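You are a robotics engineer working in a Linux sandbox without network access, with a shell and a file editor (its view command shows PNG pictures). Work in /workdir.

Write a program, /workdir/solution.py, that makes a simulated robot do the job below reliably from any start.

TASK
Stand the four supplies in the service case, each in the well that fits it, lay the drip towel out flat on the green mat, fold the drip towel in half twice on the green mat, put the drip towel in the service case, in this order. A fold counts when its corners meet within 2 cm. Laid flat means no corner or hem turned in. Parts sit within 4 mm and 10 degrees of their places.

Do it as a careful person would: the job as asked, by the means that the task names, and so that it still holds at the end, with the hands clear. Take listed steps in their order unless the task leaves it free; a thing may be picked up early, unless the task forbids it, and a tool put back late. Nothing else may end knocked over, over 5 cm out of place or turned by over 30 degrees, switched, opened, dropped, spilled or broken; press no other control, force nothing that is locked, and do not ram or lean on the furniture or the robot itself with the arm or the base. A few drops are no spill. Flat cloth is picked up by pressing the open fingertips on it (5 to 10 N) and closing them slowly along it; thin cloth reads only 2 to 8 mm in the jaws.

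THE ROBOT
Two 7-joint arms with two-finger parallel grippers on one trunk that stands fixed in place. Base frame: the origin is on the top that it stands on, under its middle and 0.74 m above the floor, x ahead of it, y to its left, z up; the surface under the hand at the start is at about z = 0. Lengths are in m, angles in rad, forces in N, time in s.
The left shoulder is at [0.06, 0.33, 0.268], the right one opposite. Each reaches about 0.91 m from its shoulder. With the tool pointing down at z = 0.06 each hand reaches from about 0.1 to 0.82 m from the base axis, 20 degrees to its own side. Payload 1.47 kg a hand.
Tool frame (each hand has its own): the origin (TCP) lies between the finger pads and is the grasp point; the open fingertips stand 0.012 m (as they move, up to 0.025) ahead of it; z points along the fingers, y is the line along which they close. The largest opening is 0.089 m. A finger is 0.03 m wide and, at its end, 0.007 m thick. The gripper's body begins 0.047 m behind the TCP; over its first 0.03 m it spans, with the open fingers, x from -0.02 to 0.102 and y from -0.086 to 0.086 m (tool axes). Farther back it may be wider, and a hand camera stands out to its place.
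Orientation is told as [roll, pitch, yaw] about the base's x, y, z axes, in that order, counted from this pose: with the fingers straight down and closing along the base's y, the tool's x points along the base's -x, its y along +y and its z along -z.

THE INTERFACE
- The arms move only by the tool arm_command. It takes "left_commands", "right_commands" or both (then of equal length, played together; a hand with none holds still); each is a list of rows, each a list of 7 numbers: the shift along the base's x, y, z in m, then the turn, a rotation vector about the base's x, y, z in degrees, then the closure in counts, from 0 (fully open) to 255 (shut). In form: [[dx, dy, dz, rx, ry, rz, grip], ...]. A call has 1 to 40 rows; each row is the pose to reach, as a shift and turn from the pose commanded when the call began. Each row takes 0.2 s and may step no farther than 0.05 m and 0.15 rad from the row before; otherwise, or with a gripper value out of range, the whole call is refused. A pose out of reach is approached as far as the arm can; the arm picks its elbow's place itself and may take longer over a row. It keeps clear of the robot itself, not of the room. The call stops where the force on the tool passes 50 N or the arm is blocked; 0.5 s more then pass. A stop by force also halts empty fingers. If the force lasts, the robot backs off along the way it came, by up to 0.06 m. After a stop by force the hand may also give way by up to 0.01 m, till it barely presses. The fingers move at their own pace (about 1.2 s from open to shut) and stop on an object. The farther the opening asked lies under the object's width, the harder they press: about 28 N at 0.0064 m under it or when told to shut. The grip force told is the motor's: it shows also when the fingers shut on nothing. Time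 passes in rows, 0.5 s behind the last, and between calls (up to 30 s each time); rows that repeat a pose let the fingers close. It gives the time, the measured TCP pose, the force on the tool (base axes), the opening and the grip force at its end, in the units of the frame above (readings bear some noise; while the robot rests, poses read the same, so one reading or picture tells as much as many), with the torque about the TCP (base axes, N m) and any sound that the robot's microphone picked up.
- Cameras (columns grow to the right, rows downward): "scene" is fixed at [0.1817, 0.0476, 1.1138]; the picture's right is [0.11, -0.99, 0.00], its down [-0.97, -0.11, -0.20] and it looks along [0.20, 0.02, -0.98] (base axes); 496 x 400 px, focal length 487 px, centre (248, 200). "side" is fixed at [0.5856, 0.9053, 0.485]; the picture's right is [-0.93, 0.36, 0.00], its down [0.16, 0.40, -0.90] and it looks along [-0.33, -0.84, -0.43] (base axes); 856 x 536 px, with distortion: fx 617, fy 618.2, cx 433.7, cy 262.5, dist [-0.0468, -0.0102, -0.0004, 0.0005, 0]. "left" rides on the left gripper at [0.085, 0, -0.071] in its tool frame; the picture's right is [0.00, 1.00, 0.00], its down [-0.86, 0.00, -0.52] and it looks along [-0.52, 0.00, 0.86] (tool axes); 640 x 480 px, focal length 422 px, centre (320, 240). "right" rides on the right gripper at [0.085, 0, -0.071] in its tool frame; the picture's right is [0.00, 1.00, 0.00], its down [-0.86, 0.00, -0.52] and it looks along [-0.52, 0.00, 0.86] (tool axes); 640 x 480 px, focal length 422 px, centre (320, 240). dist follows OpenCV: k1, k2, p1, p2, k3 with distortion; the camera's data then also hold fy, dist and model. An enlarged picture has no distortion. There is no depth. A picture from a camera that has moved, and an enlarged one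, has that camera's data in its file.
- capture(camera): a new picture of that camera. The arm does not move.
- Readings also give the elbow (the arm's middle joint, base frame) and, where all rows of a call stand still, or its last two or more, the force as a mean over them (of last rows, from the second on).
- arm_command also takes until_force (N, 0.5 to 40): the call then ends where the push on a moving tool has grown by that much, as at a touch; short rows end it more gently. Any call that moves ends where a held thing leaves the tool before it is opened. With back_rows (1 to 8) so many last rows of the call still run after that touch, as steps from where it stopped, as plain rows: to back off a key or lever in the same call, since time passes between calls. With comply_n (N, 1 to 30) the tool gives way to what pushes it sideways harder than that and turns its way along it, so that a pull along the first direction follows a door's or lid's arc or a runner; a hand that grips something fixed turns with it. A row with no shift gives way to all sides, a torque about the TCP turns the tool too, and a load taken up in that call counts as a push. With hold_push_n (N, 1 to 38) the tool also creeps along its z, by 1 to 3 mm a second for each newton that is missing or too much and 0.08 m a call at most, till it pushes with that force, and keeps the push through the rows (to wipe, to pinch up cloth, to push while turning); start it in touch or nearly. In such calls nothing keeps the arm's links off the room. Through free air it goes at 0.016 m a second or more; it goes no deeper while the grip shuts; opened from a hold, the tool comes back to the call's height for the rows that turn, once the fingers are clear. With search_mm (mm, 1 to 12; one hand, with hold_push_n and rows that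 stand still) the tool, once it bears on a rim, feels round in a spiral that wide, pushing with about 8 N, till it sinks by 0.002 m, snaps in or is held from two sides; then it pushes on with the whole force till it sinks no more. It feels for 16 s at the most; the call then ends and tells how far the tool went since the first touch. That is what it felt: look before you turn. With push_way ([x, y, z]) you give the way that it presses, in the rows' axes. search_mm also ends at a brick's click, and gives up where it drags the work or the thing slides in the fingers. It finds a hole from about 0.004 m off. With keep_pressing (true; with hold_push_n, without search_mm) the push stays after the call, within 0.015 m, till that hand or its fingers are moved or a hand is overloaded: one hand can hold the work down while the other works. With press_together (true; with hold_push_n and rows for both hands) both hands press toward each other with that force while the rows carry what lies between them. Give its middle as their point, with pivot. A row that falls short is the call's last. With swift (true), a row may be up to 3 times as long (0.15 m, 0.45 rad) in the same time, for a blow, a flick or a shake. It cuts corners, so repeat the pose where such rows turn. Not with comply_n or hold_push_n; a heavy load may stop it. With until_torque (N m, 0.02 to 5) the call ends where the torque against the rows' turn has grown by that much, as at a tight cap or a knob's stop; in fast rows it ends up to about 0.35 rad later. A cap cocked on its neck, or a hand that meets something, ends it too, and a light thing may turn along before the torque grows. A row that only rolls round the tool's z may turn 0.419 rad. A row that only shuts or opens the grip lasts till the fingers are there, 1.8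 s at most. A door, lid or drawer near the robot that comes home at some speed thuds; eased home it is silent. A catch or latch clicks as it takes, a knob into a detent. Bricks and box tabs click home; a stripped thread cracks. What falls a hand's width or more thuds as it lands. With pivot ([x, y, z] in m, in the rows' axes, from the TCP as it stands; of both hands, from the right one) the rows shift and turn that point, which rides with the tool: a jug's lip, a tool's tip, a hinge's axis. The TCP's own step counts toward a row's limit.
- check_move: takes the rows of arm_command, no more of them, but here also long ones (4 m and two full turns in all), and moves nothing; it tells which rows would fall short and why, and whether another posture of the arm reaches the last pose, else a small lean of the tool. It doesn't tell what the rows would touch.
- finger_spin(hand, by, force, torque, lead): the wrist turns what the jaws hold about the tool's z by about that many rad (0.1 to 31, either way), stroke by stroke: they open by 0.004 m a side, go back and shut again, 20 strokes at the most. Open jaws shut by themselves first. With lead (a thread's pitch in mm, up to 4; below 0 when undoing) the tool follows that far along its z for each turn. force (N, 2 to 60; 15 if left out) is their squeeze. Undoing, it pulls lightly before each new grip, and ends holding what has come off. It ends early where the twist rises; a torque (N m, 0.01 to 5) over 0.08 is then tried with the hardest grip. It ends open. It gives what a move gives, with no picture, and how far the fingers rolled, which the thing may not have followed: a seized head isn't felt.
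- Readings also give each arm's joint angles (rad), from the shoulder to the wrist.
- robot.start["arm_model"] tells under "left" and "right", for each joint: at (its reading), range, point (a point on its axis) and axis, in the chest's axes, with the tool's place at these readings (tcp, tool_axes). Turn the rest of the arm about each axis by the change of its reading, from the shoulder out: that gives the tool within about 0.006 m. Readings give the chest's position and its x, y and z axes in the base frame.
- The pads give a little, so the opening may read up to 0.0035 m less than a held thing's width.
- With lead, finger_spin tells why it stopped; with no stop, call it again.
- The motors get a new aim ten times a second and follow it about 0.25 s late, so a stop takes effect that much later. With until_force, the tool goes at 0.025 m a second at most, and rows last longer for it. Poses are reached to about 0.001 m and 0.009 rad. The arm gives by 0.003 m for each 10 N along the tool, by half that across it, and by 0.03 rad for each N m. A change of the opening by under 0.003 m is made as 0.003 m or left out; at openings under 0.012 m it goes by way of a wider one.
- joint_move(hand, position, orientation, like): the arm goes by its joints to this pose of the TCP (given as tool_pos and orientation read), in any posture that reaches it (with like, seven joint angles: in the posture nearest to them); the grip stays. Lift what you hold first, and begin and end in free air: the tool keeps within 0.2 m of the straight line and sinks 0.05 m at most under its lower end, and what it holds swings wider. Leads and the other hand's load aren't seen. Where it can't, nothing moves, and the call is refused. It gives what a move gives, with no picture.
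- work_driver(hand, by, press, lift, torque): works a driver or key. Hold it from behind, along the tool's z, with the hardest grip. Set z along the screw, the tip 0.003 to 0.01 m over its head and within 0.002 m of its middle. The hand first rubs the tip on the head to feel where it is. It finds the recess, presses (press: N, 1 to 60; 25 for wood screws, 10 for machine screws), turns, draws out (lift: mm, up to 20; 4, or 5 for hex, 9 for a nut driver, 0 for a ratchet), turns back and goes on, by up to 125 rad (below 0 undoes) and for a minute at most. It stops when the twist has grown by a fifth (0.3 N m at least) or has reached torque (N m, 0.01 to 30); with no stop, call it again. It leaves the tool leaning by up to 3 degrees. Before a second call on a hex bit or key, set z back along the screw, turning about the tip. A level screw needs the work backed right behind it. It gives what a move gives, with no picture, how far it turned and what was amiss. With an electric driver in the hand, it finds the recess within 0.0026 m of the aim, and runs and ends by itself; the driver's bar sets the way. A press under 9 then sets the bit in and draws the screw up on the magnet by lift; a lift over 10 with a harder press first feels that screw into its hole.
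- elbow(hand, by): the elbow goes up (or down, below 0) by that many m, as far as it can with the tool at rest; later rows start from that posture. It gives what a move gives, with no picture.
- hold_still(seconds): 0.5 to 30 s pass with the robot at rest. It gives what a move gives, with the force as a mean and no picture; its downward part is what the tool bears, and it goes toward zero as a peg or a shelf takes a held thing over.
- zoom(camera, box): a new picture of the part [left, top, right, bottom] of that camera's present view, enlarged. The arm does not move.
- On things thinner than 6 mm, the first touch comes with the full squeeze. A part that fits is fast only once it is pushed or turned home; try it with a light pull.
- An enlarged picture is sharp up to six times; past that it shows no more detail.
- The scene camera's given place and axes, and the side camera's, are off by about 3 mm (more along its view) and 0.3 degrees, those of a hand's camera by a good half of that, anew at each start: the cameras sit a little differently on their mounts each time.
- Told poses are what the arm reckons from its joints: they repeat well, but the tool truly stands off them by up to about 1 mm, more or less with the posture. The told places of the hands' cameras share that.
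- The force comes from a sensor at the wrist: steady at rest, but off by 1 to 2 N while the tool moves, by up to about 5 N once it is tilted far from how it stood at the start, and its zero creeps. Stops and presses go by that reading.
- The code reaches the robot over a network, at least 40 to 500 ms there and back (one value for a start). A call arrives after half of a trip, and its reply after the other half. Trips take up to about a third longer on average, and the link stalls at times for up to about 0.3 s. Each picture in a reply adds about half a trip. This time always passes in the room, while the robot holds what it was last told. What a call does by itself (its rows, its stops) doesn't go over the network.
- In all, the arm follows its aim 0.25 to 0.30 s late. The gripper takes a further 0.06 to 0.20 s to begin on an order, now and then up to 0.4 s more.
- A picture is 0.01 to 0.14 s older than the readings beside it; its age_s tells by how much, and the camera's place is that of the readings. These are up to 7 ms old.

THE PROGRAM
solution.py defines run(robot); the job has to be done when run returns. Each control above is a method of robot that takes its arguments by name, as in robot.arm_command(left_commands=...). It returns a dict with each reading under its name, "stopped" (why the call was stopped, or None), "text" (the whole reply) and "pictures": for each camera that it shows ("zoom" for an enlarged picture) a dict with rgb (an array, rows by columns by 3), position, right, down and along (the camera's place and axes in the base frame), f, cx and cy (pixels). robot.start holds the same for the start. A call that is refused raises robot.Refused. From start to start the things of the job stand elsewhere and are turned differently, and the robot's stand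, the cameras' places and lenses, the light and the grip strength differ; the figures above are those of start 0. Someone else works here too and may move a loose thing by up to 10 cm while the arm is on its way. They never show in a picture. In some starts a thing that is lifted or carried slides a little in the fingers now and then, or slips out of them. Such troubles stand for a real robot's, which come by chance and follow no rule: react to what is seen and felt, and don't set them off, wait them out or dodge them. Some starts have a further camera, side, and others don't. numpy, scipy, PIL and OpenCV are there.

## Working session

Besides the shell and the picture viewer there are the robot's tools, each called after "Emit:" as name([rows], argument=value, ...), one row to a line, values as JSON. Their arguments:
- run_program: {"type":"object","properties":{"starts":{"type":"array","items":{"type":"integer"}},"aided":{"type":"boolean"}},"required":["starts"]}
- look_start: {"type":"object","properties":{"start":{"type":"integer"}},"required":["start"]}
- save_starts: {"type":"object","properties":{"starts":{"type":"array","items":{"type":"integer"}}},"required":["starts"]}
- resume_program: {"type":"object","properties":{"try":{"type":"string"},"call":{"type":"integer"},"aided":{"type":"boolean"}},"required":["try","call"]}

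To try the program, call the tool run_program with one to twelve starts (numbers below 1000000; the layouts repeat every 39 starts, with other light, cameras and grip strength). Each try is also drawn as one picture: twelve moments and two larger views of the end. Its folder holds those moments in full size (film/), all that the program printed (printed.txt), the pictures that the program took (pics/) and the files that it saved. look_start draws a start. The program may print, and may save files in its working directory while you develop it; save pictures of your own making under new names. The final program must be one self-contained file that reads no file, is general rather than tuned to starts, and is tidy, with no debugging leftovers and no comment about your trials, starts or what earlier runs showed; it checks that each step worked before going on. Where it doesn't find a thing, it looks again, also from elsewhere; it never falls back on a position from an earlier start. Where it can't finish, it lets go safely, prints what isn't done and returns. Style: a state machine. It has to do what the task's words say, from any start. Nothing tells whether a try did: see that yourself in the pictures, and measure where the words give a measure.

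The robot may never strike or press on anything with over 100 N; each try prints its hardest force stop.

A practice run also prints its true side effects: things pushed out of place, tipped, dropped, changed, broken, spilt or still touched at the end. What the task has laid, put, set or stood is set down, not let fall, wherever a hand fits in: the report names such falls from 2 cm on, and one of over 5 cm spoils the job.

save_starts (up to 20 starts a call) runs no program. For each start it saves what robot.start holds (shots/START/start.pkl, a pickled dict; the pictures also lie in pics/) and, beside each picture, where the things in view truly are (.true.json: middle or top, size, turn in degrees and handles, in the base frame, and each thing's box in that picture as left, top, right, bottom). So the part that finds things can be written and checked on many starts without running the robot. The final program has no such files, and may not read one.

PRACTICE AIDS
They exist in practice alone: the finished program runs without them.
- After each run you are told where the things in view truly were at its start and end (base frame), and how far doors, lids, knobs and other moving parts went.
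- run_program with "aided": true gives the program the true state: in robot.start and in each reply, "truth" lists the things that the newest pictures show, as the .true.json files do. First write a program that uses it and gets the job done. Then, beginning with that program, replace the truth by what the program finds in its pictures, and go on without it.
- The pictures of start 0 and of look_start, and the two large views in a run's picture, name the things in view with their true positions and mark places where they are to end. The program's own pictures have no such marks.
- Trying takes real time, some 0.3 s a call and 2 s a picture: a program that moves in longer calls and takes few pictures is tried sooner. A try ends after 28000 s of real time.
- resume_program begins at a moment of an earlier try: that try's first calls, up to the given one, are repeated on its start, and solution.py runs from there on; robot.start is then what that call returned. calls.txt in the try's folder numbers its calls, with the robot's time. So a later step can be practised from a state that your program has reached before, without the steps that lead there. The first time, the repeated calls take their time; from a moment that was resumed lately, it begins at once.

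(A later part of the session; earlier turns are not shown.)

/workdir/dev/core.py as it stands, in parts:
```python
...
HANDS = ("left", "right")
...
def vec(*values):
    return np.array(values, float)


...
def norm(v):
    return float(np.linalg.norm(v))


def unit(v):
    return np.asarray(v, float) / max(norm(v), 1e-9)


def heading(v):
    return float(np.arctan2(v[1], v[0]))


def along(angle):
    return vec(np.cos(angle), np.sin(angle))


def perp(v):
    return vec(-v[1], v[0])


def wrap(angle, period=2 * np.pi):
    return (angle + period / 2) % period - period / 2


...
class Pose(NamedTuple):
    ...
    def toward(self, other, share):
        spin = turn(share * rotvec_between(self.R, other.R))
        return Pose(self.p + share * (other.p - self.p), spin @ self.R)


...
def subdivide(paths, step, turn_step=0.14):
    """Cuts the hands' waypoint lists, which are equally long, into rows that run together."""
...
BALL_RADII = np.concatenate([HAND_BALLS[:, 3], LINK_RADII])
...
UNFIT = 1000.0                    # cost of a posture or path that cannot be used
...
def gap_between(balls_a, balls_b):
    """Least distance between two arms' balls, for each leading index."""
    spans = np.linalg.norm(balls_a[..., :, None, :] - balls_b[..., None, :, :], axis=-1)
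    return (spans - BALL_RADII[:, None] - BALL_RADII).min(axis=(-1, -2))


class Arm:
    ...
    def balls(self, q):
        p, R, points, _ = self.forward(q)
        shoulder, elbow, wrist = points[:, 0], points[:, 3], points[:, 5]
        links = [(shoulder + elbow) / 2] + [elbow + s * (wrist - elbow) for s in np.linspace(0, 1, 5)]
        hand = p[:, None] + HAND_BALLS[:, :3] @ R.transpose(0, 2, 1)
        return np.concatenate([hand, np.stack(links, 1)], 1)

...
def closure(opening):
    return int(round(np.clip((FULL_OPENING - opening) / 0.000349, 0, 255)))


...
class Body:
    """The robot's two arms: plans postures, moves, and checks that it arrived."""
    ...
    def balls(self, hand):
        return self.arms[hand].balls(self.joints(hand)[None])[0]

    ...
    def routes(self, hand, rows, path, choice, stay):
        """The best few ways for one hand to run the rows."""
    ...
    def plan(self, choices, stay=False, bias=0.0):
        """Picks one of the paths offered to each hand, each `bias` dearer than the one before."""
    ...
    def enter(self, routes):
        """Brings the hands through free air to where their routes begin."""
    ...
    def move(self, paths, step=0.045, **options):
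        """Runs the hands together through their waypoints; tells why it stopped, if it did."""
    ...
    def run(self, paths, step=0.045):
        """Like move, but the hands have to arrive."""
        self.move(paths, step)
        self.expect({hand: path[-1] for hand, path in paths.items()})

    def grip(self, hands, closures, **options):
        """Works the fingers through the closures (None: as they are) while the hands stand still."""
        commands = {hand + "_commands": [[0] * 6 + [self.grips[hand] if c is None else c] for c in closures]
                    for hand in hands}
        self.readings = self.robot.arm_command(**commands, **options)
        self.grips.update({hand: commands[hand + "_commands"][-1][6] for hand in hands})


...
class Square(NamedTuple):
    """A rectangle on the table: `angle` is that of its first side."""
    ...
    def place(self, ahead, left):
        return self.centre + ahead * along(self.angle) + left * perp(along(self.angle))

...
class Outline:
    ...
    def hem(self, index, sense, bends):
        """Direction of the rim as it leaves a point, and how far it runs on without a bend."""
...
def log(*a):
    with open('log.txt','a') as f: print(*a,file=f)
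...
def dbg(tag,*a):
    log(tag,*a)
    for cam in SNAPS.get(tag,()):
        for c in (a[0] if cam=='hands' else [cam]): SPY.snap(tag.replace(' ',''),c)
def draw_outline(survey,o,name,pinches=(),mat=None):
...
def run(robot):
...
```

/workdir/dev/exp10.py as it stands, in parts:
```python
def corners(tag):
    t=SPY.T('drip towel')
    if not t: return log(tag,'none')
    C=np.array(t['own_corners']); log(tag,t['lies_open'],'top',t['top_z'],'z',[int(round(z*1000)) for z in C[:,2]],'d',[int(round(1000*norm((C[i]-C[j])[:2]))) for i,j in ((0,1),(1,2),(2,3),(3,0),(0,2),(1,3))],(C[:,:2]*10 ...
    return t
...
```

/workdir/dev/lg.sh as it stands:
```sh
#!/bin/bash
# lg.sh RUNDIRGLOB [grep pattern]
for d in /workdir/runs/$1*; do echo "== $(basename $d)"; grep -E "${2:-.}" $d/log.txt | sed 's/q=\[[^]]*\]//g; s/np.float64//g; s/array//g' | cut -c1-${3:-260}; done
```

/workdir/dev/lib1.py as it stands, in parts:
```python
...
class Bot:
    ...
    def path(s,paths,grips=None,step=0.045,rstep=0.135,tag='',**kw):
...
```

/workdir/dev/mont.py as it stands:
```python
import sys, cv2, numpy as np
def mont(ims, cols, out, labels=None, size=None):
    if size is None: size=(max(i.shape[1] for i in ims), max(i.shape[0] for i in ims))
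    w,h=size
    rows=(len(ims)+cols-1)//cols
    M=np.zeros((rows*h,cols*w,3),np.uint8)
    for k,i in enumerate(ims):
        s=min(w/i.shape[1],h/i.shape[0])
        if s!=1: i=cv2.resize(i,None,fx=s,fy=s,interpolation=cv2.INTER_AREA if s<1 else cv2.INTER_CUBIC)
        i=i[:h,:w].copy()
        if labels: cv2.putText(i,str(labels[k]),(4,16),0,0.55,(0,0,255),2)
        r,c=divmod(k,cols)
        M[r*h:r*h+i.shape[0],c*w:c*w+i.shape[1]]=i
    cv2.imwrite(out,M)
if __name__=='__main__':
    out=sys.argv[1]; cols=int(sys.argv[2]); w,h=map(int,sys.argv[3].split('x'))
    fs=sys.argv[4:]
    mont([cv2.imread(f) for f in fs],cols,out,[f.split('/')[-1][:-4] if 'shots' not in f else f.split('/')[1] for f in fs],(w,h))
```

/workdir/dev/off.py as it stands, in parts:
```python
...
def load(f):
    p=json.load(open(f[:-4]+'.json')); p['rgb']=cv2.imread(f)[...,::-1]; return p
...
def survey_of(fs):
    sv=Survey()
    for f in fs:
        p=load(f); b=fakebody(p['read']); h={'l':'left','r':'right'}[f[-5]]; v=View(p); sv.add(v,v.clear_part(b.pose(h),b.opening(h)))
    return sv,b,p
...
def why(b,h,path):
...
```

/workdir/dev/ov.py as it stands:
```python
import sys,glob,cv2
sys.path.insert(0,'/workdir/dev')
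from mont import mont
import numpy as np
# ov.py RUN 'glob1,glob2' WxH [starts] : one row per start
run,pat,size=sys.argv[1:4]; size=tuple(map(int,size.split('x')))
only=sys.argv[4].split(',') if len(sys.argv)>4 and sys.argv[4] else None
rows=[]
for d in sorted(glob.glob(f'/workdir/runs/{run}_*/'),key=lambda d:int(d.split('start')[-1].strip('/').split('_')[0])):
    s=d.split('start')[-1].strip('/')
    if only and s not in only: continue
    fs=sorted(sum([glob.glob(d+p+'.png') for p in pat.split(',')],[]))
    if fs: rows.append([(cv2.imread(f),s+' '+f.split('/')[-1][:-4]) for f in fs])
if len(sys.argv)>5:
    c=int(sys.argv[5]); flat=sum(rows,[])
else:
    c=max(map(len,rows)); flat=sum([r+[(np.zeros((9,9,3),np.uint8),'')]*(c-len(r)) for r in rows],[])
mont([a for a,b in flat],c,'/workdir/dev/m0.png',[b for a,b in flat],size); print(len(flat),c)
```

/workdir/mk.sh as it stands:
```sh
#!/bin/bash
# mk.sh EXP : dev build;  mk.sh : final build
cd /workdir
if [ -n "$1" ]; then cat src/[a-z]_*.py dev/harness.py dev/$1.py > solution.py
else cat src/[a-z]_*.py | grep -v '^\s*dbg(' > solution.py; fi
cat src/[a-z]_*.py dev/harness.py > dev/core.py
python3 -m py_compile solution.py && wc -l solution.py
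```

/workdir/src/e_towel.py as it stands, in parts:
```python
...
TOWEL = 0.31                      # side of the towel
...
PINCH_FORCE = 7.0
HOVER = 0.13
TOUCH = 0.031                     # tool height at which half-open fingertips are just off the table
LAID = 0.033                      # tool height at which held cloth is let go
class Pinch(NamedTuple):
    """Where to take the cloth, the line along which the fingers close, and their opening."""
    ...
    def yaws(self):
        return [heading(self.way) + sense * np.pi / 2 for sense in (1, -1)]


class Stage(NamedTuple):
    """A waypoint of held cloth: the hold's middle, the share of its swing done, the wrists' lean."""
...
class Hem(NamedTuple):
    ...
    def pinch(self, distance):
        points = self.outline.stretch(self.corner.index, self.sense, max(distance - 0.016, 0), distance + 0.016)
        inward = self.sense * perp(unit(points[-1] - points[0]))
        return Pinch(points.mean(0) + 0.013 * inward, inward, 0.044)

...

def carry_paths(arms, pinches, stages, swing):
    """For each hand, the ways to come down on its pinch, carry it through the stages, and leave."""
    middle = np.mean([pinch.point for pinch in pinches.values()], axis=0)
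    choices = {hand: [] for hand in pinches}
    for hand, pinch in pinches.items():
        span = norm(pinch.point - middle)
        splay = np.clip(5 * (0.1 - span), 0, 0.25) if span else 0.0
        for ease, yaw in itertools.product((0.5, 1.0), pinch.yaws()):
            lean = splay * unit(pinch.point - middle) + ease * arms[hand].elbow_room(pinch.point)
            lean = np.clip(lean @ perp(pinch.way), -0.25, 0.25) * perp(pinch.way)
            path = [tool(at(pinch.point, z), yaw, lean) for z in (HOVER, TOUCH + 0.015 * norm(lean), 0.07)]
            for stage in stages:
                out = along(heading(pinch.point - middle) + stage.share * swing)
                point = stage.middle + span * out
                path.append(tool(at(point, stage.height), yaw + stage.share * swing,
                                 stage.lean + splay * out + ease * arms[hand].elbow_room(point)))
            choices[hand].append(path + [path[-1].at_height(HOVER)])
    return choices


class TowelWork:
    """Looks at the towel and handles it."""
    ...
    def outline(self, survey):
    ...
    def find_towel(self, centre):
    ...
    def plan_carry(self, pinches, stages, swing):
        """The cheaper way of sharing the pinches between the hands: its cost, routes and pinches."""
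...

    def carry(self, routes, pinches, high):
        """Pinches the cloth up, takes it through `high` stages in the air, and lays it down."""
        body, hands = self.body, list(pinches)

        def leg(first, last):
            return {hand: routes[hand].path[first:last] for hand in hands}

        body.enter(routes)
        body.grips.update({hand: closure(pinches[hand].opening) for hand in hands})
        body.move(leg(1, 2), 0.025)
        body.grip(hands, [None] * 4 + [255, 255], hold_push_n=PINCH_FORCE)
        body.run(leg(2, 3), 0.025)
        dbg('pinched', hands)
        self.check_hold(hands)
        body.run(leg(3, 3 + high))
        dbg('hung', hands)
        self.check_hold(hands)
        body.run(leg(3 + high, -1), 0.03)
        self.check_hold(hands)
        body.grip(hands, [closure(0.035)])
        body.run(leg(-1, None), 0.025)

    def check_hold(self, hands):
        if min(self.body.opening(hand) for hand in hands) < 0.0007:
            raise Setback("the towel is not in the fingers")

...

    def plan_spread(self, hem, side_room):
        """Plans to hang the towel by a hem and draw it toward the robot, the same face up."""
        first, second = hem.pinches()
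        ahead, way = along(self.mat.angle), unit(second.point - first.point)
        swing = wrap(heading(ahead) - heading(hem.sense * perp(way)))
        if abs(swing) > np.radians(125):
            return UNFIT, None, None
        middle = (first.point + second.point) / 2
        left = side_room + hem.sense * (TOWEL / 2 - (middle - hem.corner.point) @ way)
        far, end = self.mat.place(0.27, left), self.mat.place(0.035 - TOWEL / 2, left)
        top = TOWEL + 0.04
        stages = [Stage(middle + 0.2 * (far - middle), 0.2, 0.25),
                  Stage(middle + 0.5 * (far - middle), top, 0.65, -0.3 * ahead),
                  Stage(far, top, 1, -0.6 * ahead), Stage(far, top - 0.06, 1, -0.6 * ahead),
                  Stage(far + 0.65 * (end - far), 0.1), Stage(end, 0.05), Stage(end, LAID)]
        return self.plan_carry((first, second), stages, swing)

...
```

View /workdir/dev/m0.png

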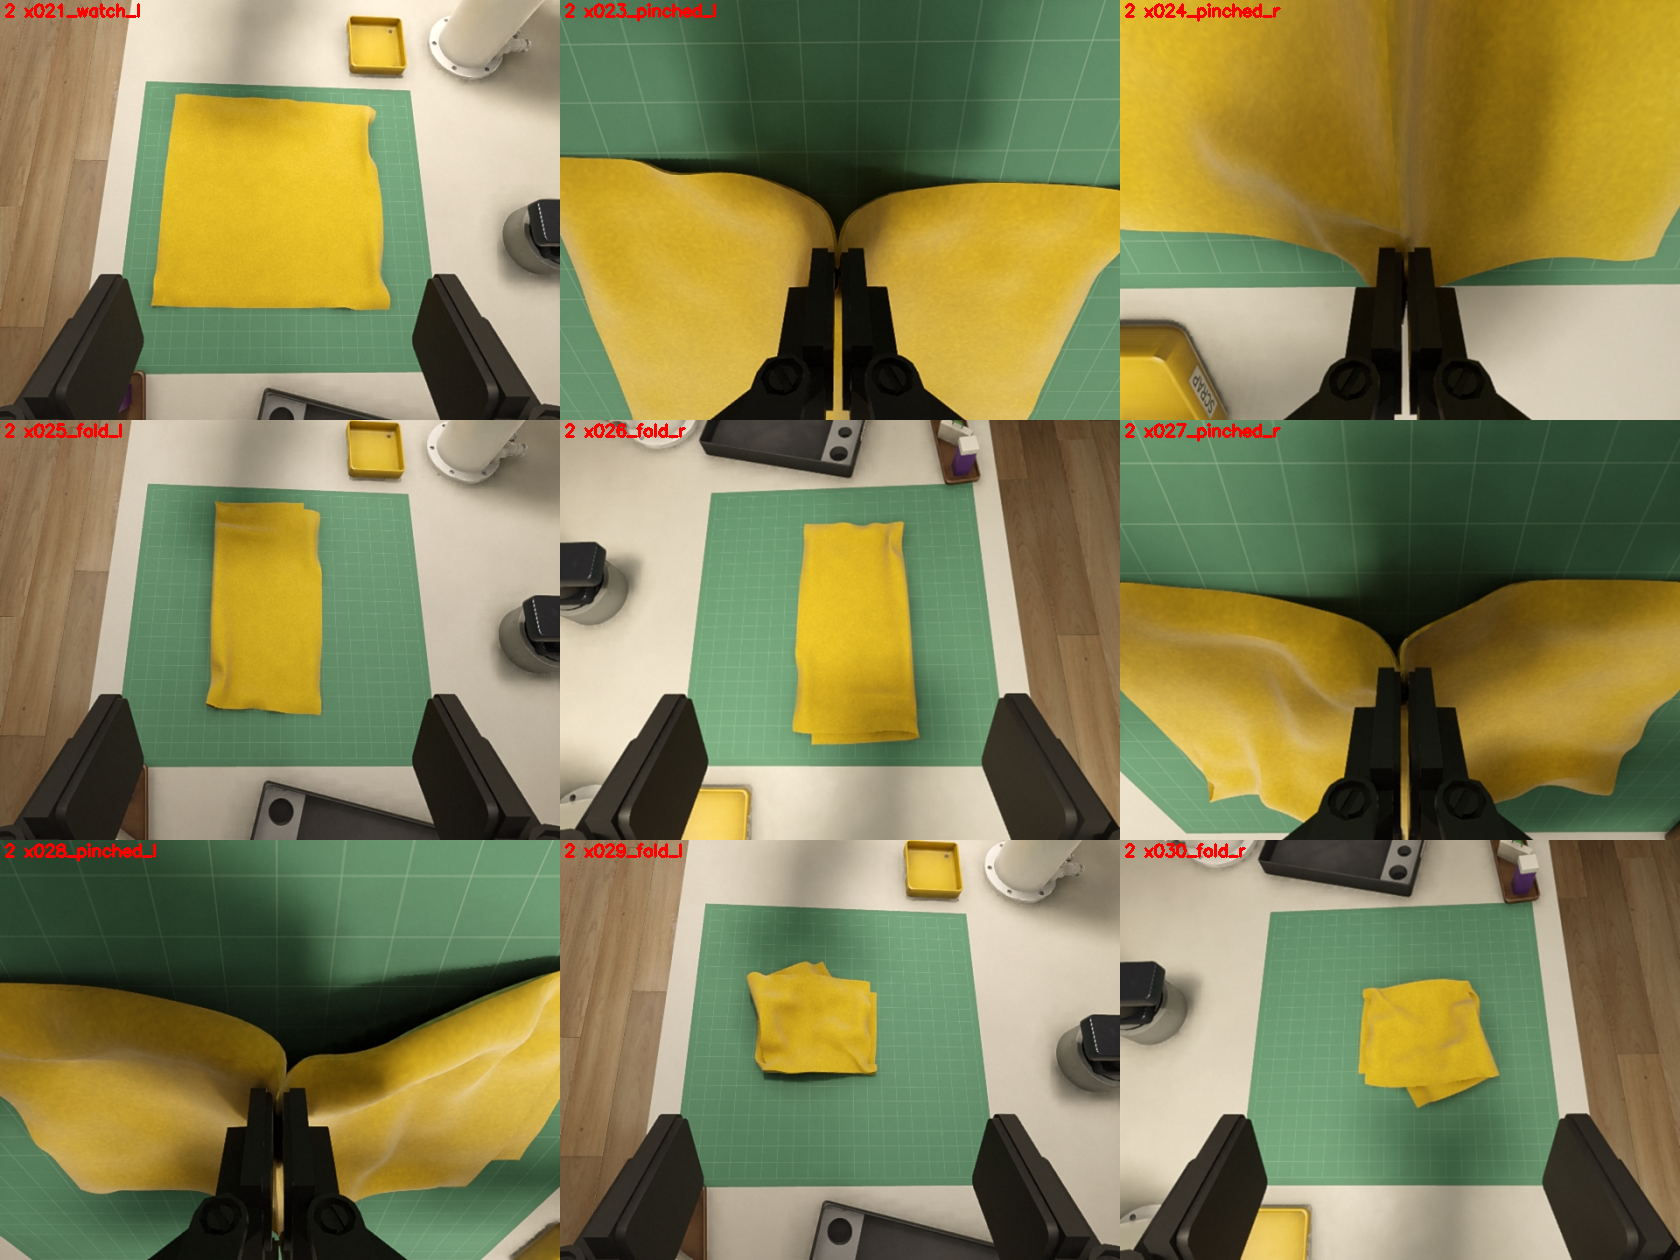

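```bash
cd /workdir && python3 - <<'E'
p='src/e_towel.py'; s=open(p).read()
i=s.index('    def plan_spread(self, hem, side_room):')
s=s[:i]+'''    def plan_lay(self, pinches, swing, depth, end):
        """Plans to hang the towel past the table's edge and draw it in, till the hold is at `end`."""
        ahead = along(self.mat.angle)
        middle, far = np.mean([pinch.point for pinch in pinches], axis=0), self.mat.place(0.27, end[1])
        end, top, lean = self.mat.place(*end), depth + 0.045, -1.9 * depth * ahead
        stages = [Stage(middle + 0.2 * (far - middle), 0.6 * top, 0.25 if depth > 0.2 else 0.0),
                  Stage(middle + 0.5 * (far - middle), top, 0.65, 0.5 * lean),
                  Stage(far, top, 1, lean), Stage(far, top - 0.075, 1, lean),
                  Stage(far + 0.65 * (end - far), 0.04 + 0.2 * depth), Stage(end, 0.05), Stage(end, LAID)]
        return self.plan_carry(pinches, stages, swing)

    def plan_spread(self, hem, side_room):
        """Plans to hang the towel by a hem and draw it toward the robot, the same face up."""
        first, second = hem.pinches()
        way = unit(second.point - first.point)
        swing = wrap(self.mat.angle - heading(hem.sense * perp(way)))
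        if abs(swing) > np.radians(125):
            return UNFIT, None, None
        middle = (first.point + second.point) / 2
        left = side_room + hem.sense * (TOWEL / 2 - (middle - hem.corner.point) @ way)
        return self.plan_lay((first, second), swing, TOWEL, (0.035 - TOWEL / 2, left))

    def plan_fold(self, outline, axis, insets, opening, end):
        """Plans to lift the towel by its middle line across `axis` of its box, and lay it doubled."""
        across = along(outline.box.angle + axis * np.pi / 2)
        pinches = [middle_pinch(outline, across, sense, inset, opening) for sense, inset in zip((1, -1), insets)]
        swing = wrap(self.mat.angle - heading(across), np.pi)
        swings = [swing] + [swing - np.sign(swing) * np.pi] * (abs(swing) > 1)
        return min((self.plan_lay(pinches, swing, TOWEL / 2, end) for swing in swings), key=lambda plan: plan[0])
'''
s=s.replace('''def carry_paths(''','''def middle_pinch(outline, across, sense, inset, opening):
    """A pinch midway along one of the two sides that run along `across`."""
    outward = sense * perp(across)
    a, b = ((outline.points - outline.box.centre) @ np.array([across, outward]).T).T
    band = (b < b.max() - 0.025) & (b > b.max() - 0.06)
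    middle = (np.median(a[band & (a > 0)]) + np.median(a[band & (a < 0)])) / 2
    side = np.median(b[(b > 0) & (np.abs(a - middle) < 0.025)])
    return Pinch(outline.box.centre + middle * across + (side - inset) * outward, across, opening)


def carry_paths(''')
open(p,'w').write(s)
E
cat > dev/exp11.py <<'E'
exec(open('/workdir/dev/exp10.py').read())
def folds(spy,b,w,o):
    spy.tag='fold'
    cost,r,pp=w.plan_fold(o,0,(0.022,0.022),0.034,(-0.06,-0.02)); log('pinch',[p.point for p in pp.values()]); w.carry(r,pp,3)
    o=w.find_towel(w.mat.centre); corners('fold1'); draw_outline(w.survey,o,'p1.png',None,w.mat)
    cost,r,pp=w.plan_fold(o,1,(0.02,0.022),0.036,(-0.03,0.0)); log('pinch',[p.point for p in pp.values()]); w.carry(r,pp,3)
    o=w.find_towel(w.mat.centre); corners('fold2'); draw_outline(w.survey,o,'p2.png',None,w.mat)
    return o
def experiment(spy,S):
    b=Body(spy); w=TowelWork(b); spy.tag='watch'
    m=[t for t in json.load(open(f'/workdir/shots/{S}/pics/000_scene.true.json'))['things'] if t['name']=='green mat'][0]
    w.mat=Square(np.array(m['top'][:2]),0,vec(.42,.42))
    o=w.find_towel(w.mat.centre); corners('flat')
    SNAPS['pinched']=['hands']; SNAPS['hung']=['side']
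    folds(spy,b,w,o)
E
./mk.sh exp11; grep -n -E 'capture' runs/017_start2/calls.txt | tail -12 | cut -c1-100; grep -B3 towel8 runs/017_start2/log.txt | cut -c1-100; for s in 26 36 3 0; do grep -B1 -E '^towel[35]' runs/009_start$s/log.txt | cut -c1-130; done
```

```text
973 solution.py
102:102 233.4 s capture
103:103 233.5 s capture
117:117 273.0 s capture
118:118 273.2 s capture
124:124 291.5 s capture
125:125 291.6 s capture
133:133 307.5 s capture
134:134 307.6 s capture
140:140 324.1 s capture
141:141 324.3 s capture
149:149 338.6 s capture
150:150 338.8 s capture
  #116 [273.0/1772] arm_c1  | l [0.394 0.117 0.389] [0.08 0.84 1.63] F=[ 1.   2.7 -1. ] w=0.0888 g=0
  #117 x021_watch_l
  #118 x022_watch_r
towel8 0.98 top 0.016 z [1, 8, 1, 1] d [311, 314, 313, 300, 442, 433] [[225, 97], [536, 93], [532, -
```

```bash
cd /workdir && for s in 26 36 3 0 5 16; do echo == $s; grep -B1 -vE '^(  #|spread plan|drag plan|pinched|laid|act|enter)' runs/009_start$s/log.txt | cut -c1-70 | grep -v '^--' | paste - - | sed -n 4,8p; done
```

```text
== 26
tray 0.9502858 Square(centre=array([ 0.211, -0.472]), angle=np.float64	towel (0.5, [[0.452, -0.3, 0.001], [0.407, -0.111, 0.013], [0.295, -0.
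  #36 x008_watch_r	tray 0.96539915 Square(centre=array([ 0.211, -0.472]), angle=np.float6
towel (0.7, [[0.518, -0.164, 0.002], [0.271, -0.12, 0.001], [0.338, -0	  #50 x010_watch_r
tray 0.9645474 Square(centre=array([ 0.211, -0.472]), angle=np.float64	towel (0.97, [[0.239, -0.05, 0.015], [0.545, -0.054, 0.001], [0.541, -
  #56 x011_pinched_r	PINCH {"S": 26, "i": 3, "h": "right", "d": 0.02, "gap": 0.006, "diag":
== 36
tray 0.95051587 Square(centre=array([ 0.211, -0.223]), angle=np.float6	towel (0.23, [[0.455, 0.066, 0.001], [0.421, 0.081, 0.002], [0.322, 0.
  #36 x008_watch_r	tray 0.95515907 Square(centre=array([ 0.211, -0.223]), angle=np.float6
towel (0.71, [[0.613, -0.009, 0.001], [0.377, -0.212, 0.003], [0.406, 	  #50 x010_watch_r
tray 0.9655249 Square(centre=array([ 0.211, -0.223]), angle=np.float64	towel (0.99, [[0.233, 0.188, 0.014], [0.237, -0.12, 0.015], [0.543, -0
  #56 x011_pinched_r	PINCH {"S": 36, "i": 3, "h": "right", "d": 0.02, "gap": 0.025, "diag":
== 3
tray 0.92662364 Square(centre=array([ 0.208, -0.322]), angle=np.float6	towel (0.54, [[0.438, -0.166, 0.001], [0.376, 0.081, 0.001], [0.37, -0
  #36 x008_watch_r	tray 0.93598366 Square(centre=array([ 0.208, -0.322]), angle=np.float6
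towel (0.44, [[0.388, -0.15, 0.001], [0.239, 0.105, 0.001], [0.413, 0.	  #50 x010_watch_r
tray 0.93956447 Square(centre=array([ 0.208, -0.322]), angle=np.float6	towel (0.48, [[0.433, -0.115, 0.001], [0.253, 0.108, 0.001], [0.425, 0
  #64 x012_watch_r	tray 0.94027656 Square(centre=array([ 0.208, -0.322]), angle=np.float6
== 0
tray 0.95919013 Square(centre=array([ 0.208, -0.274]), angle=np.float6	towel (0.43, [[0.504, -0.056, 0.001], [0.306, -0.204, 0.001], [0.397, 
  #36 x008_watch_r	tray 0.975535 Square(centre=array([ 0.208, -0.274]), angle=np.float64(
towel (0.38, [[0.379, 0.097, 0.001], [0.252, -0.175, 0.001], [0.369, -	  #50 x010_watch_r
tray 0.9585804 Square(centre=array([ 0.208, -0.274]), angle=np.float64	towel (0.38, [[0.476, -0.002, 0.002], [0.296, -0.136, 0.001], [0.387, 
  #64 x012_watch_r	tray 0.97730136 Square(centre=array([ 0.208, -0.274]), angle=np.float6
== 5
tray 0.95888525 Square(centre=array([ 0.211, -0.22 ]), angle=np.float6	towel (0.63, [[0.441, -0.095, 0.002], [0.458, -0.221, 0.005], [0.369, 
  #36 x008_watch_r	tray 0.966309 Square(centre=array([ 0.211, -0.223]), angle=np.float64(
towel (0.77, [[0.514, 0.052, 0.006], [0.349, -0.203, 0.004], [0.325, -	  #42 x009_pinched_r
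PINCH {"S": 5, "i": 2, "h": "right", "d": 0.02, "gap": 0.025, "diag": 	  #43 x010_pinched_l
PINCH {"S": 5, "i": 2, "h": "left", "d": 0.026, "gap": 0.006, "diag": 	  #52 x012_watch_r
== 16
tray 0.91546685 Square(centre=array([ 0.208, -0.37 ]), angle=np.float6	towel (0.45, [[0.38, -0.26, 0.002], [0.441, -0.325, 0.001], [0.451, -0
  #36 x008_watch_r	tray 0.95437735 Square(centre=array([ 0.208, -0.373]), angle=np.float6
towel (0.62, [[0.264, -0.193, 0.001], [0.348, -0.3, 0.001], [0.459, -0	  #50 x010_watch_r
tray 0.95529675 Square(centre=array([ 0.208, -0.373]), angle=np.float6	towel (0.98, [[0.538, -0.269, 0.001], [0.239, -0.261, 0.016], [0.236, 
  #56 x011_pinched_r	PINCH {"S": 16, "i": 3, "h": "right", "d": 0.026, "gap": 0.006, "diag"
```

Emit:
resume_program(try="009_start16", call=48, aided=true)

```text
start 16: the program ran to its end; ended at 137 s after 21 calls; force stops 0; side effects: none; picture: runs/018_start16/film.png
truly, at the start (base frame, m): service case middle [0.355, 0.24, 0.015], turned 90.0 degrees; inhibitor bottle middle [0.527, 0.298, 0.04], turned 90.0 degrees; dye dropper middle [0.527, 0.35, 0.036], turned 90.0 degrees; test strip tub middle [0.528, 0.185, 0.032], turned 90.0 degrees; power bridge middle [0.528, 0.242, 0.024], turned 140.0 degrees; drip towel middle [0.427, -0.384, 0.018], its own corners [[0.483, -0.433, 0.003], [0.479, -0.313, 0.001], [0.444, -0.293, 0.001], [0.278, -0.435, 0.001]], 27% lying open; green mat top [0.37, -0.085, 0.0], turned -90.0 degrees; service case top [0.331, 0.24, 0.004], turned 90.0 degrees; brown supply tray middle [0.528, 0.27, 0.005], turned 90.0 degrees; fan nut middle [0.446, 0.42, 0.012], turned -90.0 degrees; fan nut middle [0.488, 0.42, 0.012], turned -90.0 degrees; fan nut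 middle [0.404, 0.42, 0.012], turned -90.0 degrees; fan nut middle [0.362, 0.42, 0.012], turned -90.0 degrees; fan hub middle [0.298, 0.42, 0.014], turned 90.0 degrees; radiator fan middle [0.345, 0.535, 0.013], turned 94.0 degrees; finger guard middle [0.51, 0.545, 0.008], turned 95.0 degrees
truly, at the end (base frame, m): service case middle [0.355, 0.24, 0.015], turned 90.0 degrees; inhibitor bottle middle [0.527, 0.298, 0.04], turned 90.0 degrees; dye dropper middle [0.527, 0.35, 0.036], turned 90.0 degrees; test strip tub middle [0.528, 0.185, 0.032], turned 90.0 degrees; power bridge middle [0.528, 0.242, 0.024], turned 140.0 degrees; drip towel middle [0.369, -0.107, 0.002], its own corners [[0.438, -0.267, 0.002], [0.439, -0.263, 0.001], [0.446, 0.051, 0.003], [0.443, 0.038, 0.023]], 51% lying open; green mat top [0.37, -0.085, 0.0], turned -90.0 degrees; service case top [0.331, 0.24, 0.004], turned 90.0 degrees; brown supply tray middle [0.528, 0.27, 0.005], turned 90.0 degrees
```

```bash
cd /workdir; dev/lg.sh 018 '^[^ ]' 200; python3 dev/ov.py 018 'x*' 480x360 '' 4
```

```text
== 018_start16
enter 0.18 [('right', 1)]
enter 0.04 [('left', 1)]
flat 0.98 top 0.018 z [1, 16, 13, 18] d [299, 309, 303, 307, 438, 424] [[538, -269], [239, -261], [236, 48], [539, 38]]
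plans [(0.6), 1000.0]
pinch [([0.389, 0.023]), ([ 0.385, -0.245])]
enter 0.47 [('left', 1), ('right', 1)]
pinched ['left', 'right']
hung ['left', 'right']
enter 0.34 [('right', 1)]
enter 0.13 [('left', 1)]
fold1 0.51 top 0.023 z [2, 1, 3, 23] d [4, 314, 13, 305, 318, 301] [[438, -267], [439, -263], [446, 51], [443, 38]]
plans [1000.0, 1000.0]
plans [1000.0, 1000.0]
pinch [([ 0.308, -0.106]), ([ 0.422, -0.109])]
Traceback (most recent call last):
<run_path>.Setback: no posture reaches the place
END
7 4
```

View /workdir/dev/m0.png

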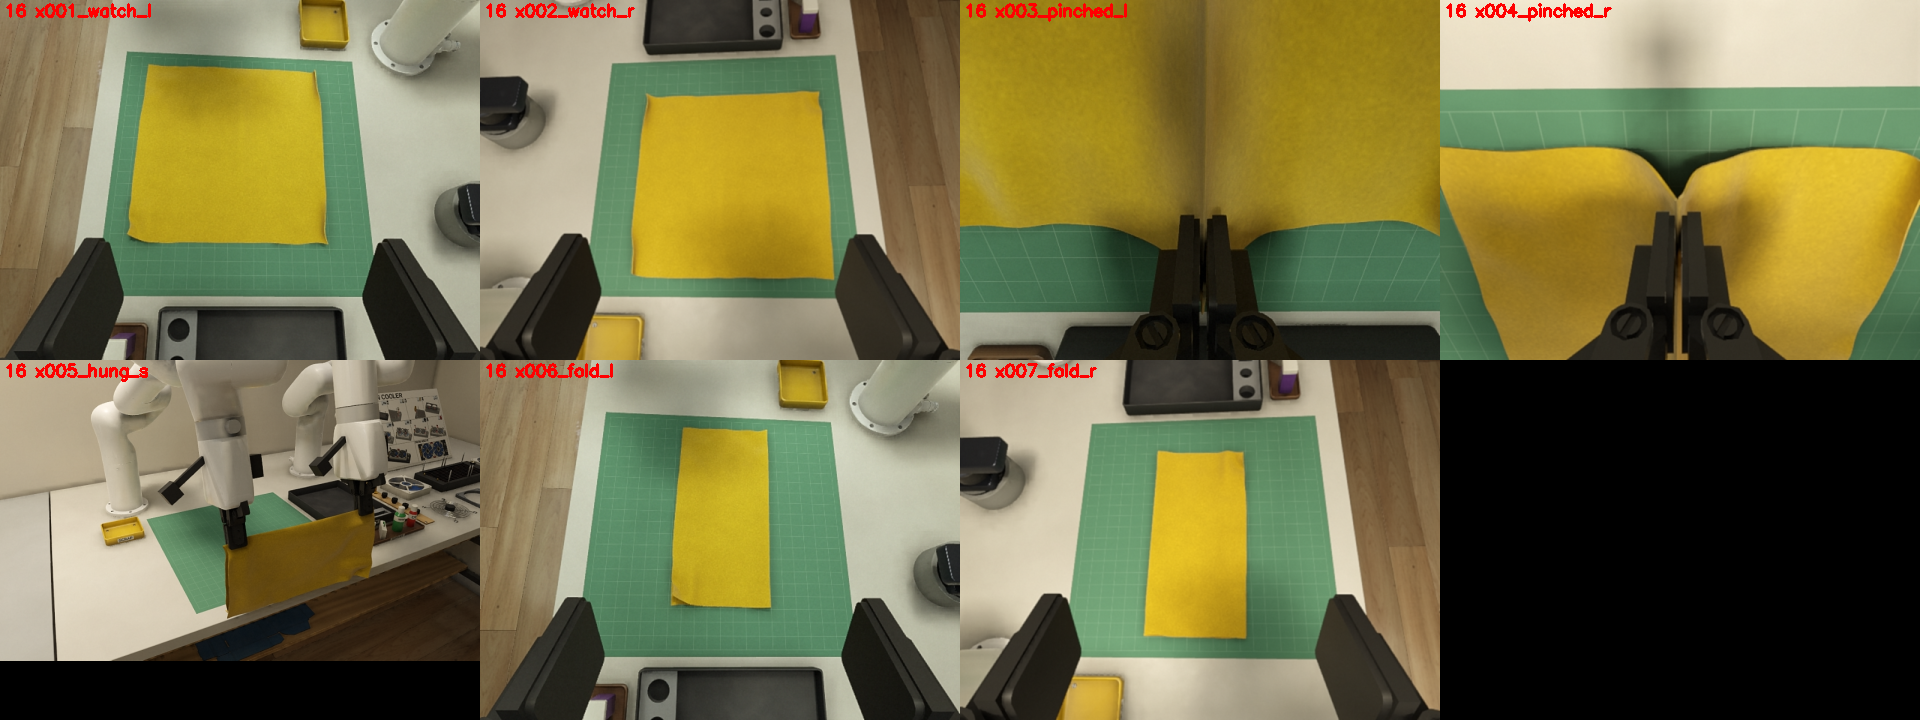

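```bash
cd /workdir/dev && cat > t2.py <<'E'
from off import *
core.dbg=lambda *a:None
d='/workdir/runs/018_start16/'
sv,b,p=survey_of([d+'x006_fold_l.png',d+'x007_fold_r.png']); w=TowelWork(b); w.mat=Square(vec(.37,-.085),0,vec(.42,.42))
o=w.outline(sv)[0]
def pc(pinches,stages,swing):
    print('swing',round(np.degrees(swing)),[x.point for x in pinches])
    for hands in itertools.permutations(HANDS):
        sh=dict(zip(hands,pinches)); ch=carry_paths(b.arms,sh,stages,swing)
        if ch['left'][0][-1].p[1]<ch['right'][0][-1].p[1]: continue
        print('  cost',b.plan(ch)[0])
        rows=subdivide({(h,i):P for h in ch for i,P in enumerate(ch[h])},0.06,0.2)
        R={h:[b.routes(h,rows[h,i],P,i,False) for i,P in enumerate(ch[h])] for h in ch}
        for h in ch:
            for P in ch[h]: print('    ',h,why(b,h,P))
        for i,a in enumerate(R['left']):
            for j,c in enumerate(R['right']):
                if a and c:
                    g=max((gap_between(x.balls,y.balls) for x in a for y in c),key=lambda g:g.min()); print('   ',i,j,round(g.min(),3),g.argmin(),len(g))
    return UNFIT,None,None
w.plan_carry=pc
w.plan_fold(o,1,(0.02,0.022),0.036,(-0.03,0.0))
E
python3 t2.py
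```

```text
swing -88 [array([ 0.308, -0.106]), array([ 0.422, -0.109])]
  cost 1000.0
     left row 15/25 at [ 0.64  -0.028  0.125] {}
     left row 12/25 at [ 0.584 -0.035  0.2  ] {'q7': 1003.0}
     left row 15/25 at [ 0.64  -0.028  0.125] {}
     left row 12/25 at [ 0.584 -0.035  0.2  ] {'q7': 1003.0}
     right row 23/26 at [ 0.34  -0.142  0.033] {'q4max': 0.2}
     right row 22/26 at [ 0.34  -0.142  0.05 ] {}
     right row 23/26 at [ 0.34  -0.142  0.033] {}
     right row 22/26 at [ 0.34  -0.142  0.05 ] {}
    0 0 -0.027 8 26
    0 1 -0.049 19 26
    0 2 -0.027 8 26
    0 3 -0.049 19 26
    2 0 -0.027 8 26
    2 1 -0.049 19 26
    2 2 -0.027 8 26
    2 3 -0.049 19 26
swing 92 [array([ 0.308, -0.106]), array([ 0.422, -0.109])]
  cost 1000.0
     right row 3/26 at [ 0.308 -0.106  0.07 ] {'q4max': 0.3}
     right row 14/26 at [ 0.64  -0.142  0.2  ] {}
     right row 2/26 at [ 0.308 -0.106  0.033] {'q4max': 0.2}
     right row 14/26 at [ 0.64  -0.142  0.2  ] {}
     left row 2/26 at [ 0.422 -0.109  0.034] {}
     left row 2/26 at [ 0.422 -0.109  0.034] {}
     left row 2/26 at [ 0.422 -0.109  0.034] {}
     left row 2/26 at [ 0.422 -0.109  0.034] {}
    0 0 -0.028 8 26
    0 1 -0.012 0 26
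    0 2 -0.028 8 26
    0 3 -0.023 0 26
    1 0 -0.049 19 26
    1 1 -0.025 8 26
    1 2 -0.049 19 26
    1 3 -0.025 8 26
    2 0 -0.028 8 26
    2 1 -0.012 0 26
    2 2 -0.028 8 26
    2 3 -0.023 0 26
    3 0 -0.049 19 26
    3 1 -0.025 8 26
    3 2 -0.049 19 26
    3 3 -0.025 8 26
```

```bash
cd /workdir && tail -4 runs/018_start16/calls.txt; python3 - <<'E'
p='src/e_towel.py'; s=open(p).read()
s=s.replace("for ease, yaw in itertools.product((0.5, 1.0), pinch.yaws()):","for ease, yaw in itertools.product((0.0,) if splay > 0.1 else (0.5, 1.0), pinch.yaws()):")
open(p,'w').write(s)
E
cat > dev/exp12.py <<'E'
exec(open('/workdir/dev/exp11.py').read())
def setup(spy,S):
    b=Body(spy); w=TowelWork(b); spy.tag='watch'
    m=[t for t in json.load(open(f'/workdir/shots/{S}/pics/000_scene.true.json'))['things'] if t['name']=='green mat'][0]
    w.mat=Square(np.array(m['top'][:2]),0,vec(.42,.42))
    o=w.find_towel(w.mat.centre); corners('begin')
    SNAPS['pinched']=['hands']; SNAPS['hung']=['side']
    return b,w,o
def experiment(spy,S):
    b,w,o=setup(spy,S)
    across=along(o.box.angle+np.pi/2)
    P=[middle_pinch(o,across,s,0.02,0.036) for s in (1,-1)]
    pn=Pinch((P[0].point+P[1].point)/2,across,0.036)
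    cost,r,pp=min((w.plan_lay([pn],sw,TOWEL/2,(-0.03,0)) for sw in (np.pi/2,-np.pi/2)),key=lambda p:p[0])
    w.carry(r,pp,3)
    o=w.find_towel(w.mat.centre); corners('fold2'); draw_outline(w.survey,o,'p2.png',None,w.mat)
E
./mk.sh exp12; cd dev; python3 t2.py | grep -vE 'row'
```

```text
66 135.0 s joint_move
67 136.6 s arm_command
68 136.7 s capture
69 136.8 s capture
974 solution.py
swing -88 [array([ 0.308, -0.106]), array([ 0.422, -0.109])]
  cost 1000.0
    0 0 -0.027 8 26
    0 1 -0.049 19 26
swing 92 [array([ 0.308, -0.106]), array([ 0.422, -0.109])]
  cost 1000.0
    0 0 -0.028 8 26
    0 1 -0.004 8 26
    1 0 -0.049 24 26
    1 1 -0.025 8 26
```

Emit:
resume_program(try="018_start16", call=67, aided=true)

```text
start 16: the program ran to its end; ended at 166 s after 19 calls; force stops 0; side effects: none; picture: runs/019_start16/film.png
truly, at the start (base frame, m): service case middle [0.355, 0.24, 0.015], turned 90.0 degrees; inhibitor bottle middle [0.527, 0.298, 0.04], turned 90.0 degrees; dye dropper middle [0.527, 0.35, 0.036], turned 90.0 degrees; test strip tub middle [0.528, 0.185, 0.032], turned 90.0 degrees; power bridge middle [0.528, 0.242, 0.024], turned 140.0 degrees; drip towel middle [0.427, -0.384, 0.018], its own corners [[0.483, -0.433, 0.003], [0.479, -0.313, 0.001], [0.444, -0.293, 0.001], [0.278, -0.435, 0.001]], 27% lying open; green mat top [0.37, -0.085, 0.0], turned -90.0 degrees; service case top [0.331, 0.24, 0.004], turned 90.0 degrees; brown supply tray middle [0.528, 0.27, 0.005], turned 90.0 degrees; fan nut middle [0.446, 0.42, 0.012], turned -90.0 degrees; fan nut middle [0.488, 0.42, 0.012], turned -90.0 degrees; fan nut middle [0.404, 0.42, 0.012], turned -90.0 degrees; fan nut middle [0.362, 0.42, 0.012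], turned -90.0 degrees; fan hub middle [0.298, 0.42, 0.014], turned 90.0 degrees; radiator fan middle [0.345, 0.535, 0.013], turned 94.0 degrees; finger guard middle [0.51, 0.545, 0.008], turned 95.0 degrees
truly, at the end (base frame, m): service case middle [0.355, 0.24, 0.015], turned 90.0 degrees; inhibitor bottle middle [0.527, 0.298, 0.04], turned 90.0 degrees; dye dropper middle [0.527, 0.35, 0.036], turned 90.0 degrees; test strip tub middle [0.528, 0.185, 0.032], turned 90.0 degrees; power bridge middle [0.528, 0.242, 0.024], turned 140.0 degrees; drip towel middle [0.431, -0.091, 0.013], its own corners [[0.477, -0.002, 0.001], [0.556, -0.165, 0.008], [0.423, -0.048, 0.001], [0.48, -0.016, 0.001]], 27% lying open; green mat top [0.37, -0.085, 0.0], turned -90.0 degrees; service case top [0.331, 0.24, 0.004], turned 90.0 degrees; brown supply tray middle [0.528, 0.27, 0.005], turned 90.0 degrees
```

```bash
cd /workdir; dev/lg.sh 019 'fold2|hold_push|plans' 200; python3 dev/ov.py 019 'x00[3-9]*' 560x420 '' 4
```

```text
== 019_start16
plans [(0.3), (2.5)]
plans [(0.3), (2.8)]
  #7 [148.6/35] arm_c6 {'hold_push_n': 7.0} | l [ 0.366 -0.109  0.027] [-0.01  0.   -0.04] F=[-1.   1.6  7.3] w=0.002 g=28.4   
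fold2 0.27 top 0.053 z [1, 8, 1, 1] d [181, 177, 65, 14, 71, 167] [[477, -2], [556, -165], [423, -48], [480, -16]]
4 4
```

View /workdir/dev/m0.png

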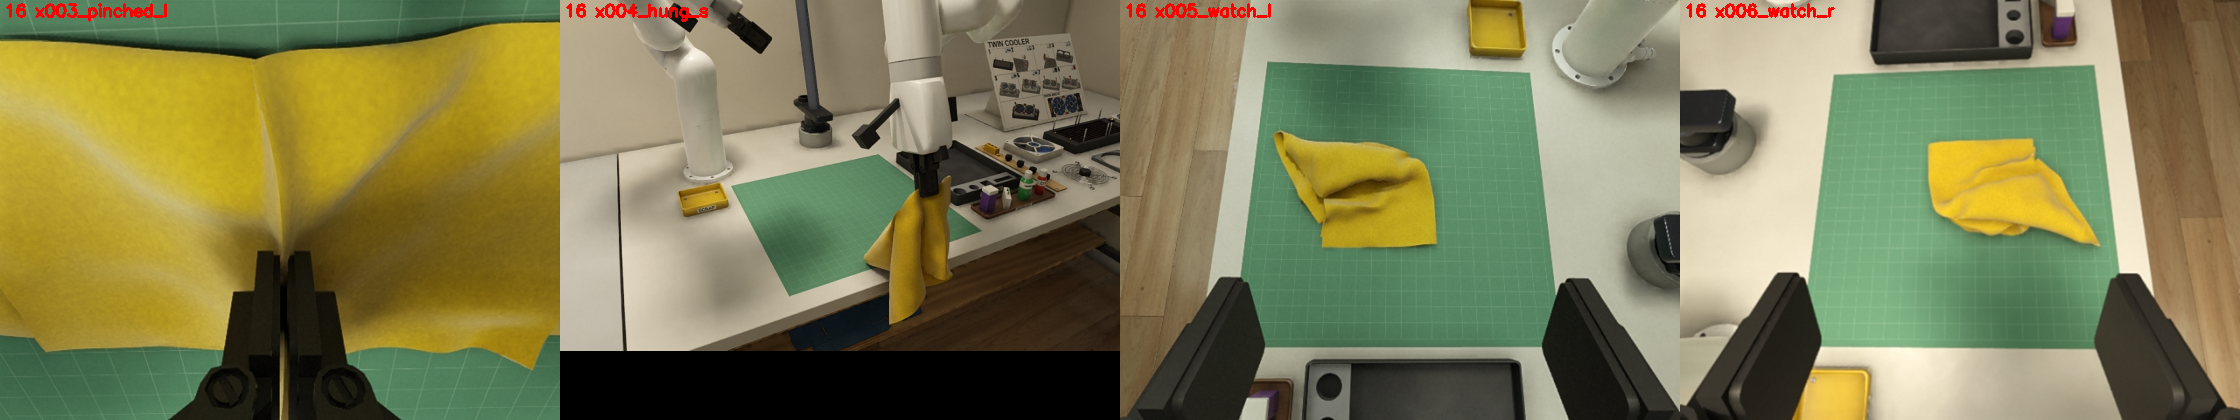

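```bash
cd /workdir/dev && python3 - <<'E'
s=open('t2.py').read()
s=s.replace("g=max((gap_between(x.balls,y.balls) for x in a for y in c),key=lambda g:g.min()); print('   ',i,j,round(g.min(),3),g.argmin(),len(g))",
"x,y=max(((x,y) for x in a for y in c),key=lambda p:gap_between(p[0].balls,p[1].balls).min()); g=gap_between(x.balls,y.balls); k=g.argmin(); D=np.linalg.norm(x.balls[k][:,None]-y.balls[k][None],axis=-1)-BALL_RADII[:,None]-BALL_RADII; print('   ',i,j,np.round(g*1000).astype(int),np.unravel_index(D.argmin(),D.shape))")
open('t2.py','w').write(s)
E
python3 t2.py | grep -v row
```

```text
swing -88 [array([ 0.308, -0.106]), array([ 0.422, -0.109])]
  cost 1000.0
    0 0 [-12 -12 -12 -12 -12 -12 -20 -25 -27 -25 -21 -13 -17 -16 -12 -12 -12 -12 -12 -12 -12 -12 -12 -12 -12 -12] (np.int64(7), np.int64(4))
    0 1 [-49 -49 -49 -49 -49 -49 -41 -38 -39 -40 -40 -47 -44 -45 -48 -48 -48 -49 -49 -49 -49 -49 -49 -49 -49 -49] (np.int64(7), np.int64(7))
swing 92 [array([ 0.308, -0.106]), array([ 0.422, -0.109])]
  cost 1000.0
    0 0 [-12 -12 -12 -12 -12 -12 -20 -26 -28 -26 -21 -13 -17 -17 -12 -12 -12 -12 -12 -12 -12 -12 -12 -12 -11 -12] (np.int64(4), np.int64(7))
    0 1 [-1  2  7  3 -1 -4  2 -3 -4 -3  3 11  6  6  9 10 10 10 10 11 10 10 10 10 10 11] (np.int64(9), np.int64(9))
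    1 0 [-49 -49 -49 -49 -49 -49 -41 -38 -40 -40 -40 -47 -44 -44 -49 -48 -48 -49 -49 -49 -49 -49 -49 -49 -49 -49] (np.int64(7), np.int64(7))
    1 1 [-12 -12 -12 -12 -12 -12 -19 -24 -25 -23 -18 -10 -14 -15 -13 -12 -12 -12 -12 -12 -12 -12 -12 -12 -12 -12] (np.int64(7), np.int64(4))
```

```bash
cd /workdir && python3 - <<'E'
p='src/e_towel.py'; s=open(p).read()
s=s.replace("np.clip(5 * (0.1 - span), 0, 0.25) if span","np.clip(6 * (0.1 - span), 0, 0.28) if span").replace("-0.25, 0.25) * perp","-0.28, 0.28) * perp")
s=s.replace('''        stages = [Stage(middle + 0.2 * (far - middle), 0.6 * top, 0.25 if depth > 0.2 else 0.0),
                  Stage(middle + 0.5 * (far - middle), top, 0.65, 0.5 * lean),
                  Stage(far, top, 1, lean), Stage(far, top - 0.075, 1, lean),
                  Stage(far + 0.65 * (end - far), 0.04 + 0.2 * depth), Stage(end, 0.05), Stage(end, LAID)]
''','''        stages = [Stage(middle, 0.19, 0.0)]
        stages += [Stage(middle + share * (far - middle), min(top, 0.19 + 0.35 * share), share, share * lean)
                   for share in np.linspace(0.2, 1, 5)]
        stages += [Stage(far, top - 0.075, 1, lean), Stage(far + 0.65 * (end - far), 0.04 + 0.2 * depth),
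                   Stage(end, 0.05), Stage(end, LAID)]
''')
i=s.index('    def carry(self'); j=s.index('    def check_hold')
s=s[:i]+'''    def pinch_up(self, routes, pinches, rise):
        """Presses the fingertips on the cloth, closes them, and lifts by the share `rise` of a short way."""
        body = self.body
        body.grips.update({hand: closure(pinches[hand].opening) for hand in routes})
        body.move({hand: route.path[1:2] for hand, route in routes.items()}, 0.025)
        dbg('touch', list(routes))
        body.grip(routes, [None] * 4 + [255, 255], hold_push_n=PINCH_FORCE)
        body.run({hand: [route.path[1].toward(route.path[2], rise)] for hand, route in routes.items()}, 0.025)
        dbg('pinched', list(routes))
        self.check_hold(routes)

    def carry(self, routes, pinches, leader=None):
        """Pinches the cloth up, the leader's hand first, takes it along the routes and lets go."""
        body, hands = self.body, list(pinches)

        def leg(first, last):
            return {hand: routes[hand].path[first:last] for hand in hands}

        body.enter(routes)
        if leader:
            self.pinch_up({leader: routes[leader]}, pinches, RISE)
        self.pinch_up({hand: routes[hand] for hand in hands if hand != leader}, pinches, RISE if leader else 1)
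        body.run(leg(2, -5))
        dbg('hung', hands)
        self.check_hold(hands)
        body.run(leg(-5, -1), 0.03)
        self.check_hold(hands)
        body.grip(hands, [closure(0.035)])
        body.run(leg(-1, None), 0.025)

'''+s[j:]
s=s.replace("HOVER = 0.13","RISE = 0.7\nHOVER = 0.13")
open(p,'w').write(s)
E
cat > dev/exp13.py <<'E'
exec(open('/workdir/dev/exp12.py').read())
def experiment(spy,S):
    b,w,o=setup(spy,S); SNAPS['touch']=['hands']
    cost,r,pp=w.plan_fold(o,1,(0.02,0.02),0.034,(-0.03,0.0))
    w.carry(r,pp,min(pp,key=lambda h:pp[h].point[0]))
    o=w.find_towel(w.mat.centre); corners('fold2'); draw_outline(w.survey,o,'p2.png',None,w.mat)
E
./mk.sh exp13; cd dev; sed -i 's/(0.02,0.022),0.036/(0.02,0.02),0.034/' t2.py; python3 t2.py | grep -vE 'row'
```

```text
974 solution.py
swing -88 [array([ 0.308, -0.106]), array([ 0.424, -0.109])]
  cost 1000.0
    0 0 [-3 -3 -3 -3 -3 -3 -5 -4 -5 -4 -6 -4 -6 -4 -5 -4 -4 -4 -3 -3 -3 -3 -3 -3 -3 -3 -3] (np.int64(7), np.int64(4))
    0 1 [-58 -58 -58 -58 -58 -58 -56 -56 -53 -53 -51 -52 -52 -55 -55 -57 -57 -57 -58 -58 -58 -58 -58 -58 -58 -58 -58] (np.int64(7), np.int64(7))
swing 92 [array([ 0.308, -0.106]), array([ 0.424, -0.109])]
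  cost 4.858102548759008
    0 0 [-3 -3 -3 -3 -3 -3 -5 -4 -5 -4 -6 -4 -6 -4 -5 -4 -4 -4 -3 -3 -3 -3 -3 -3 -3 -3 -3] (np.int64(4), np.int64(7))
    0 1 [18 21 24 22 17 15 23 24 23 25 23 24 23 24 22 23 23 23 24 24 24 24 24 24 24 24 24] (np.int64(15), np.int64(15))
    1 0 [-58 -58 -57 -57 -58 -58 -56 -56 -53 -53 -51 -52 -52 -54 -55 -57 -57 -57 -58 -58 -58 -58 -58 -58 -58 -58 -58] (np.int64(7), np.int64(7))
    1 1 [-3 -3 -3 -3 -3 -3 -4 -2 -3 -1 -3 -1 -3 -2 -4 -4 -4 -4 -3 -3 -3 -3 -3 -3 -3 -3 -3] (np.int64(7), np.int64(4))
```

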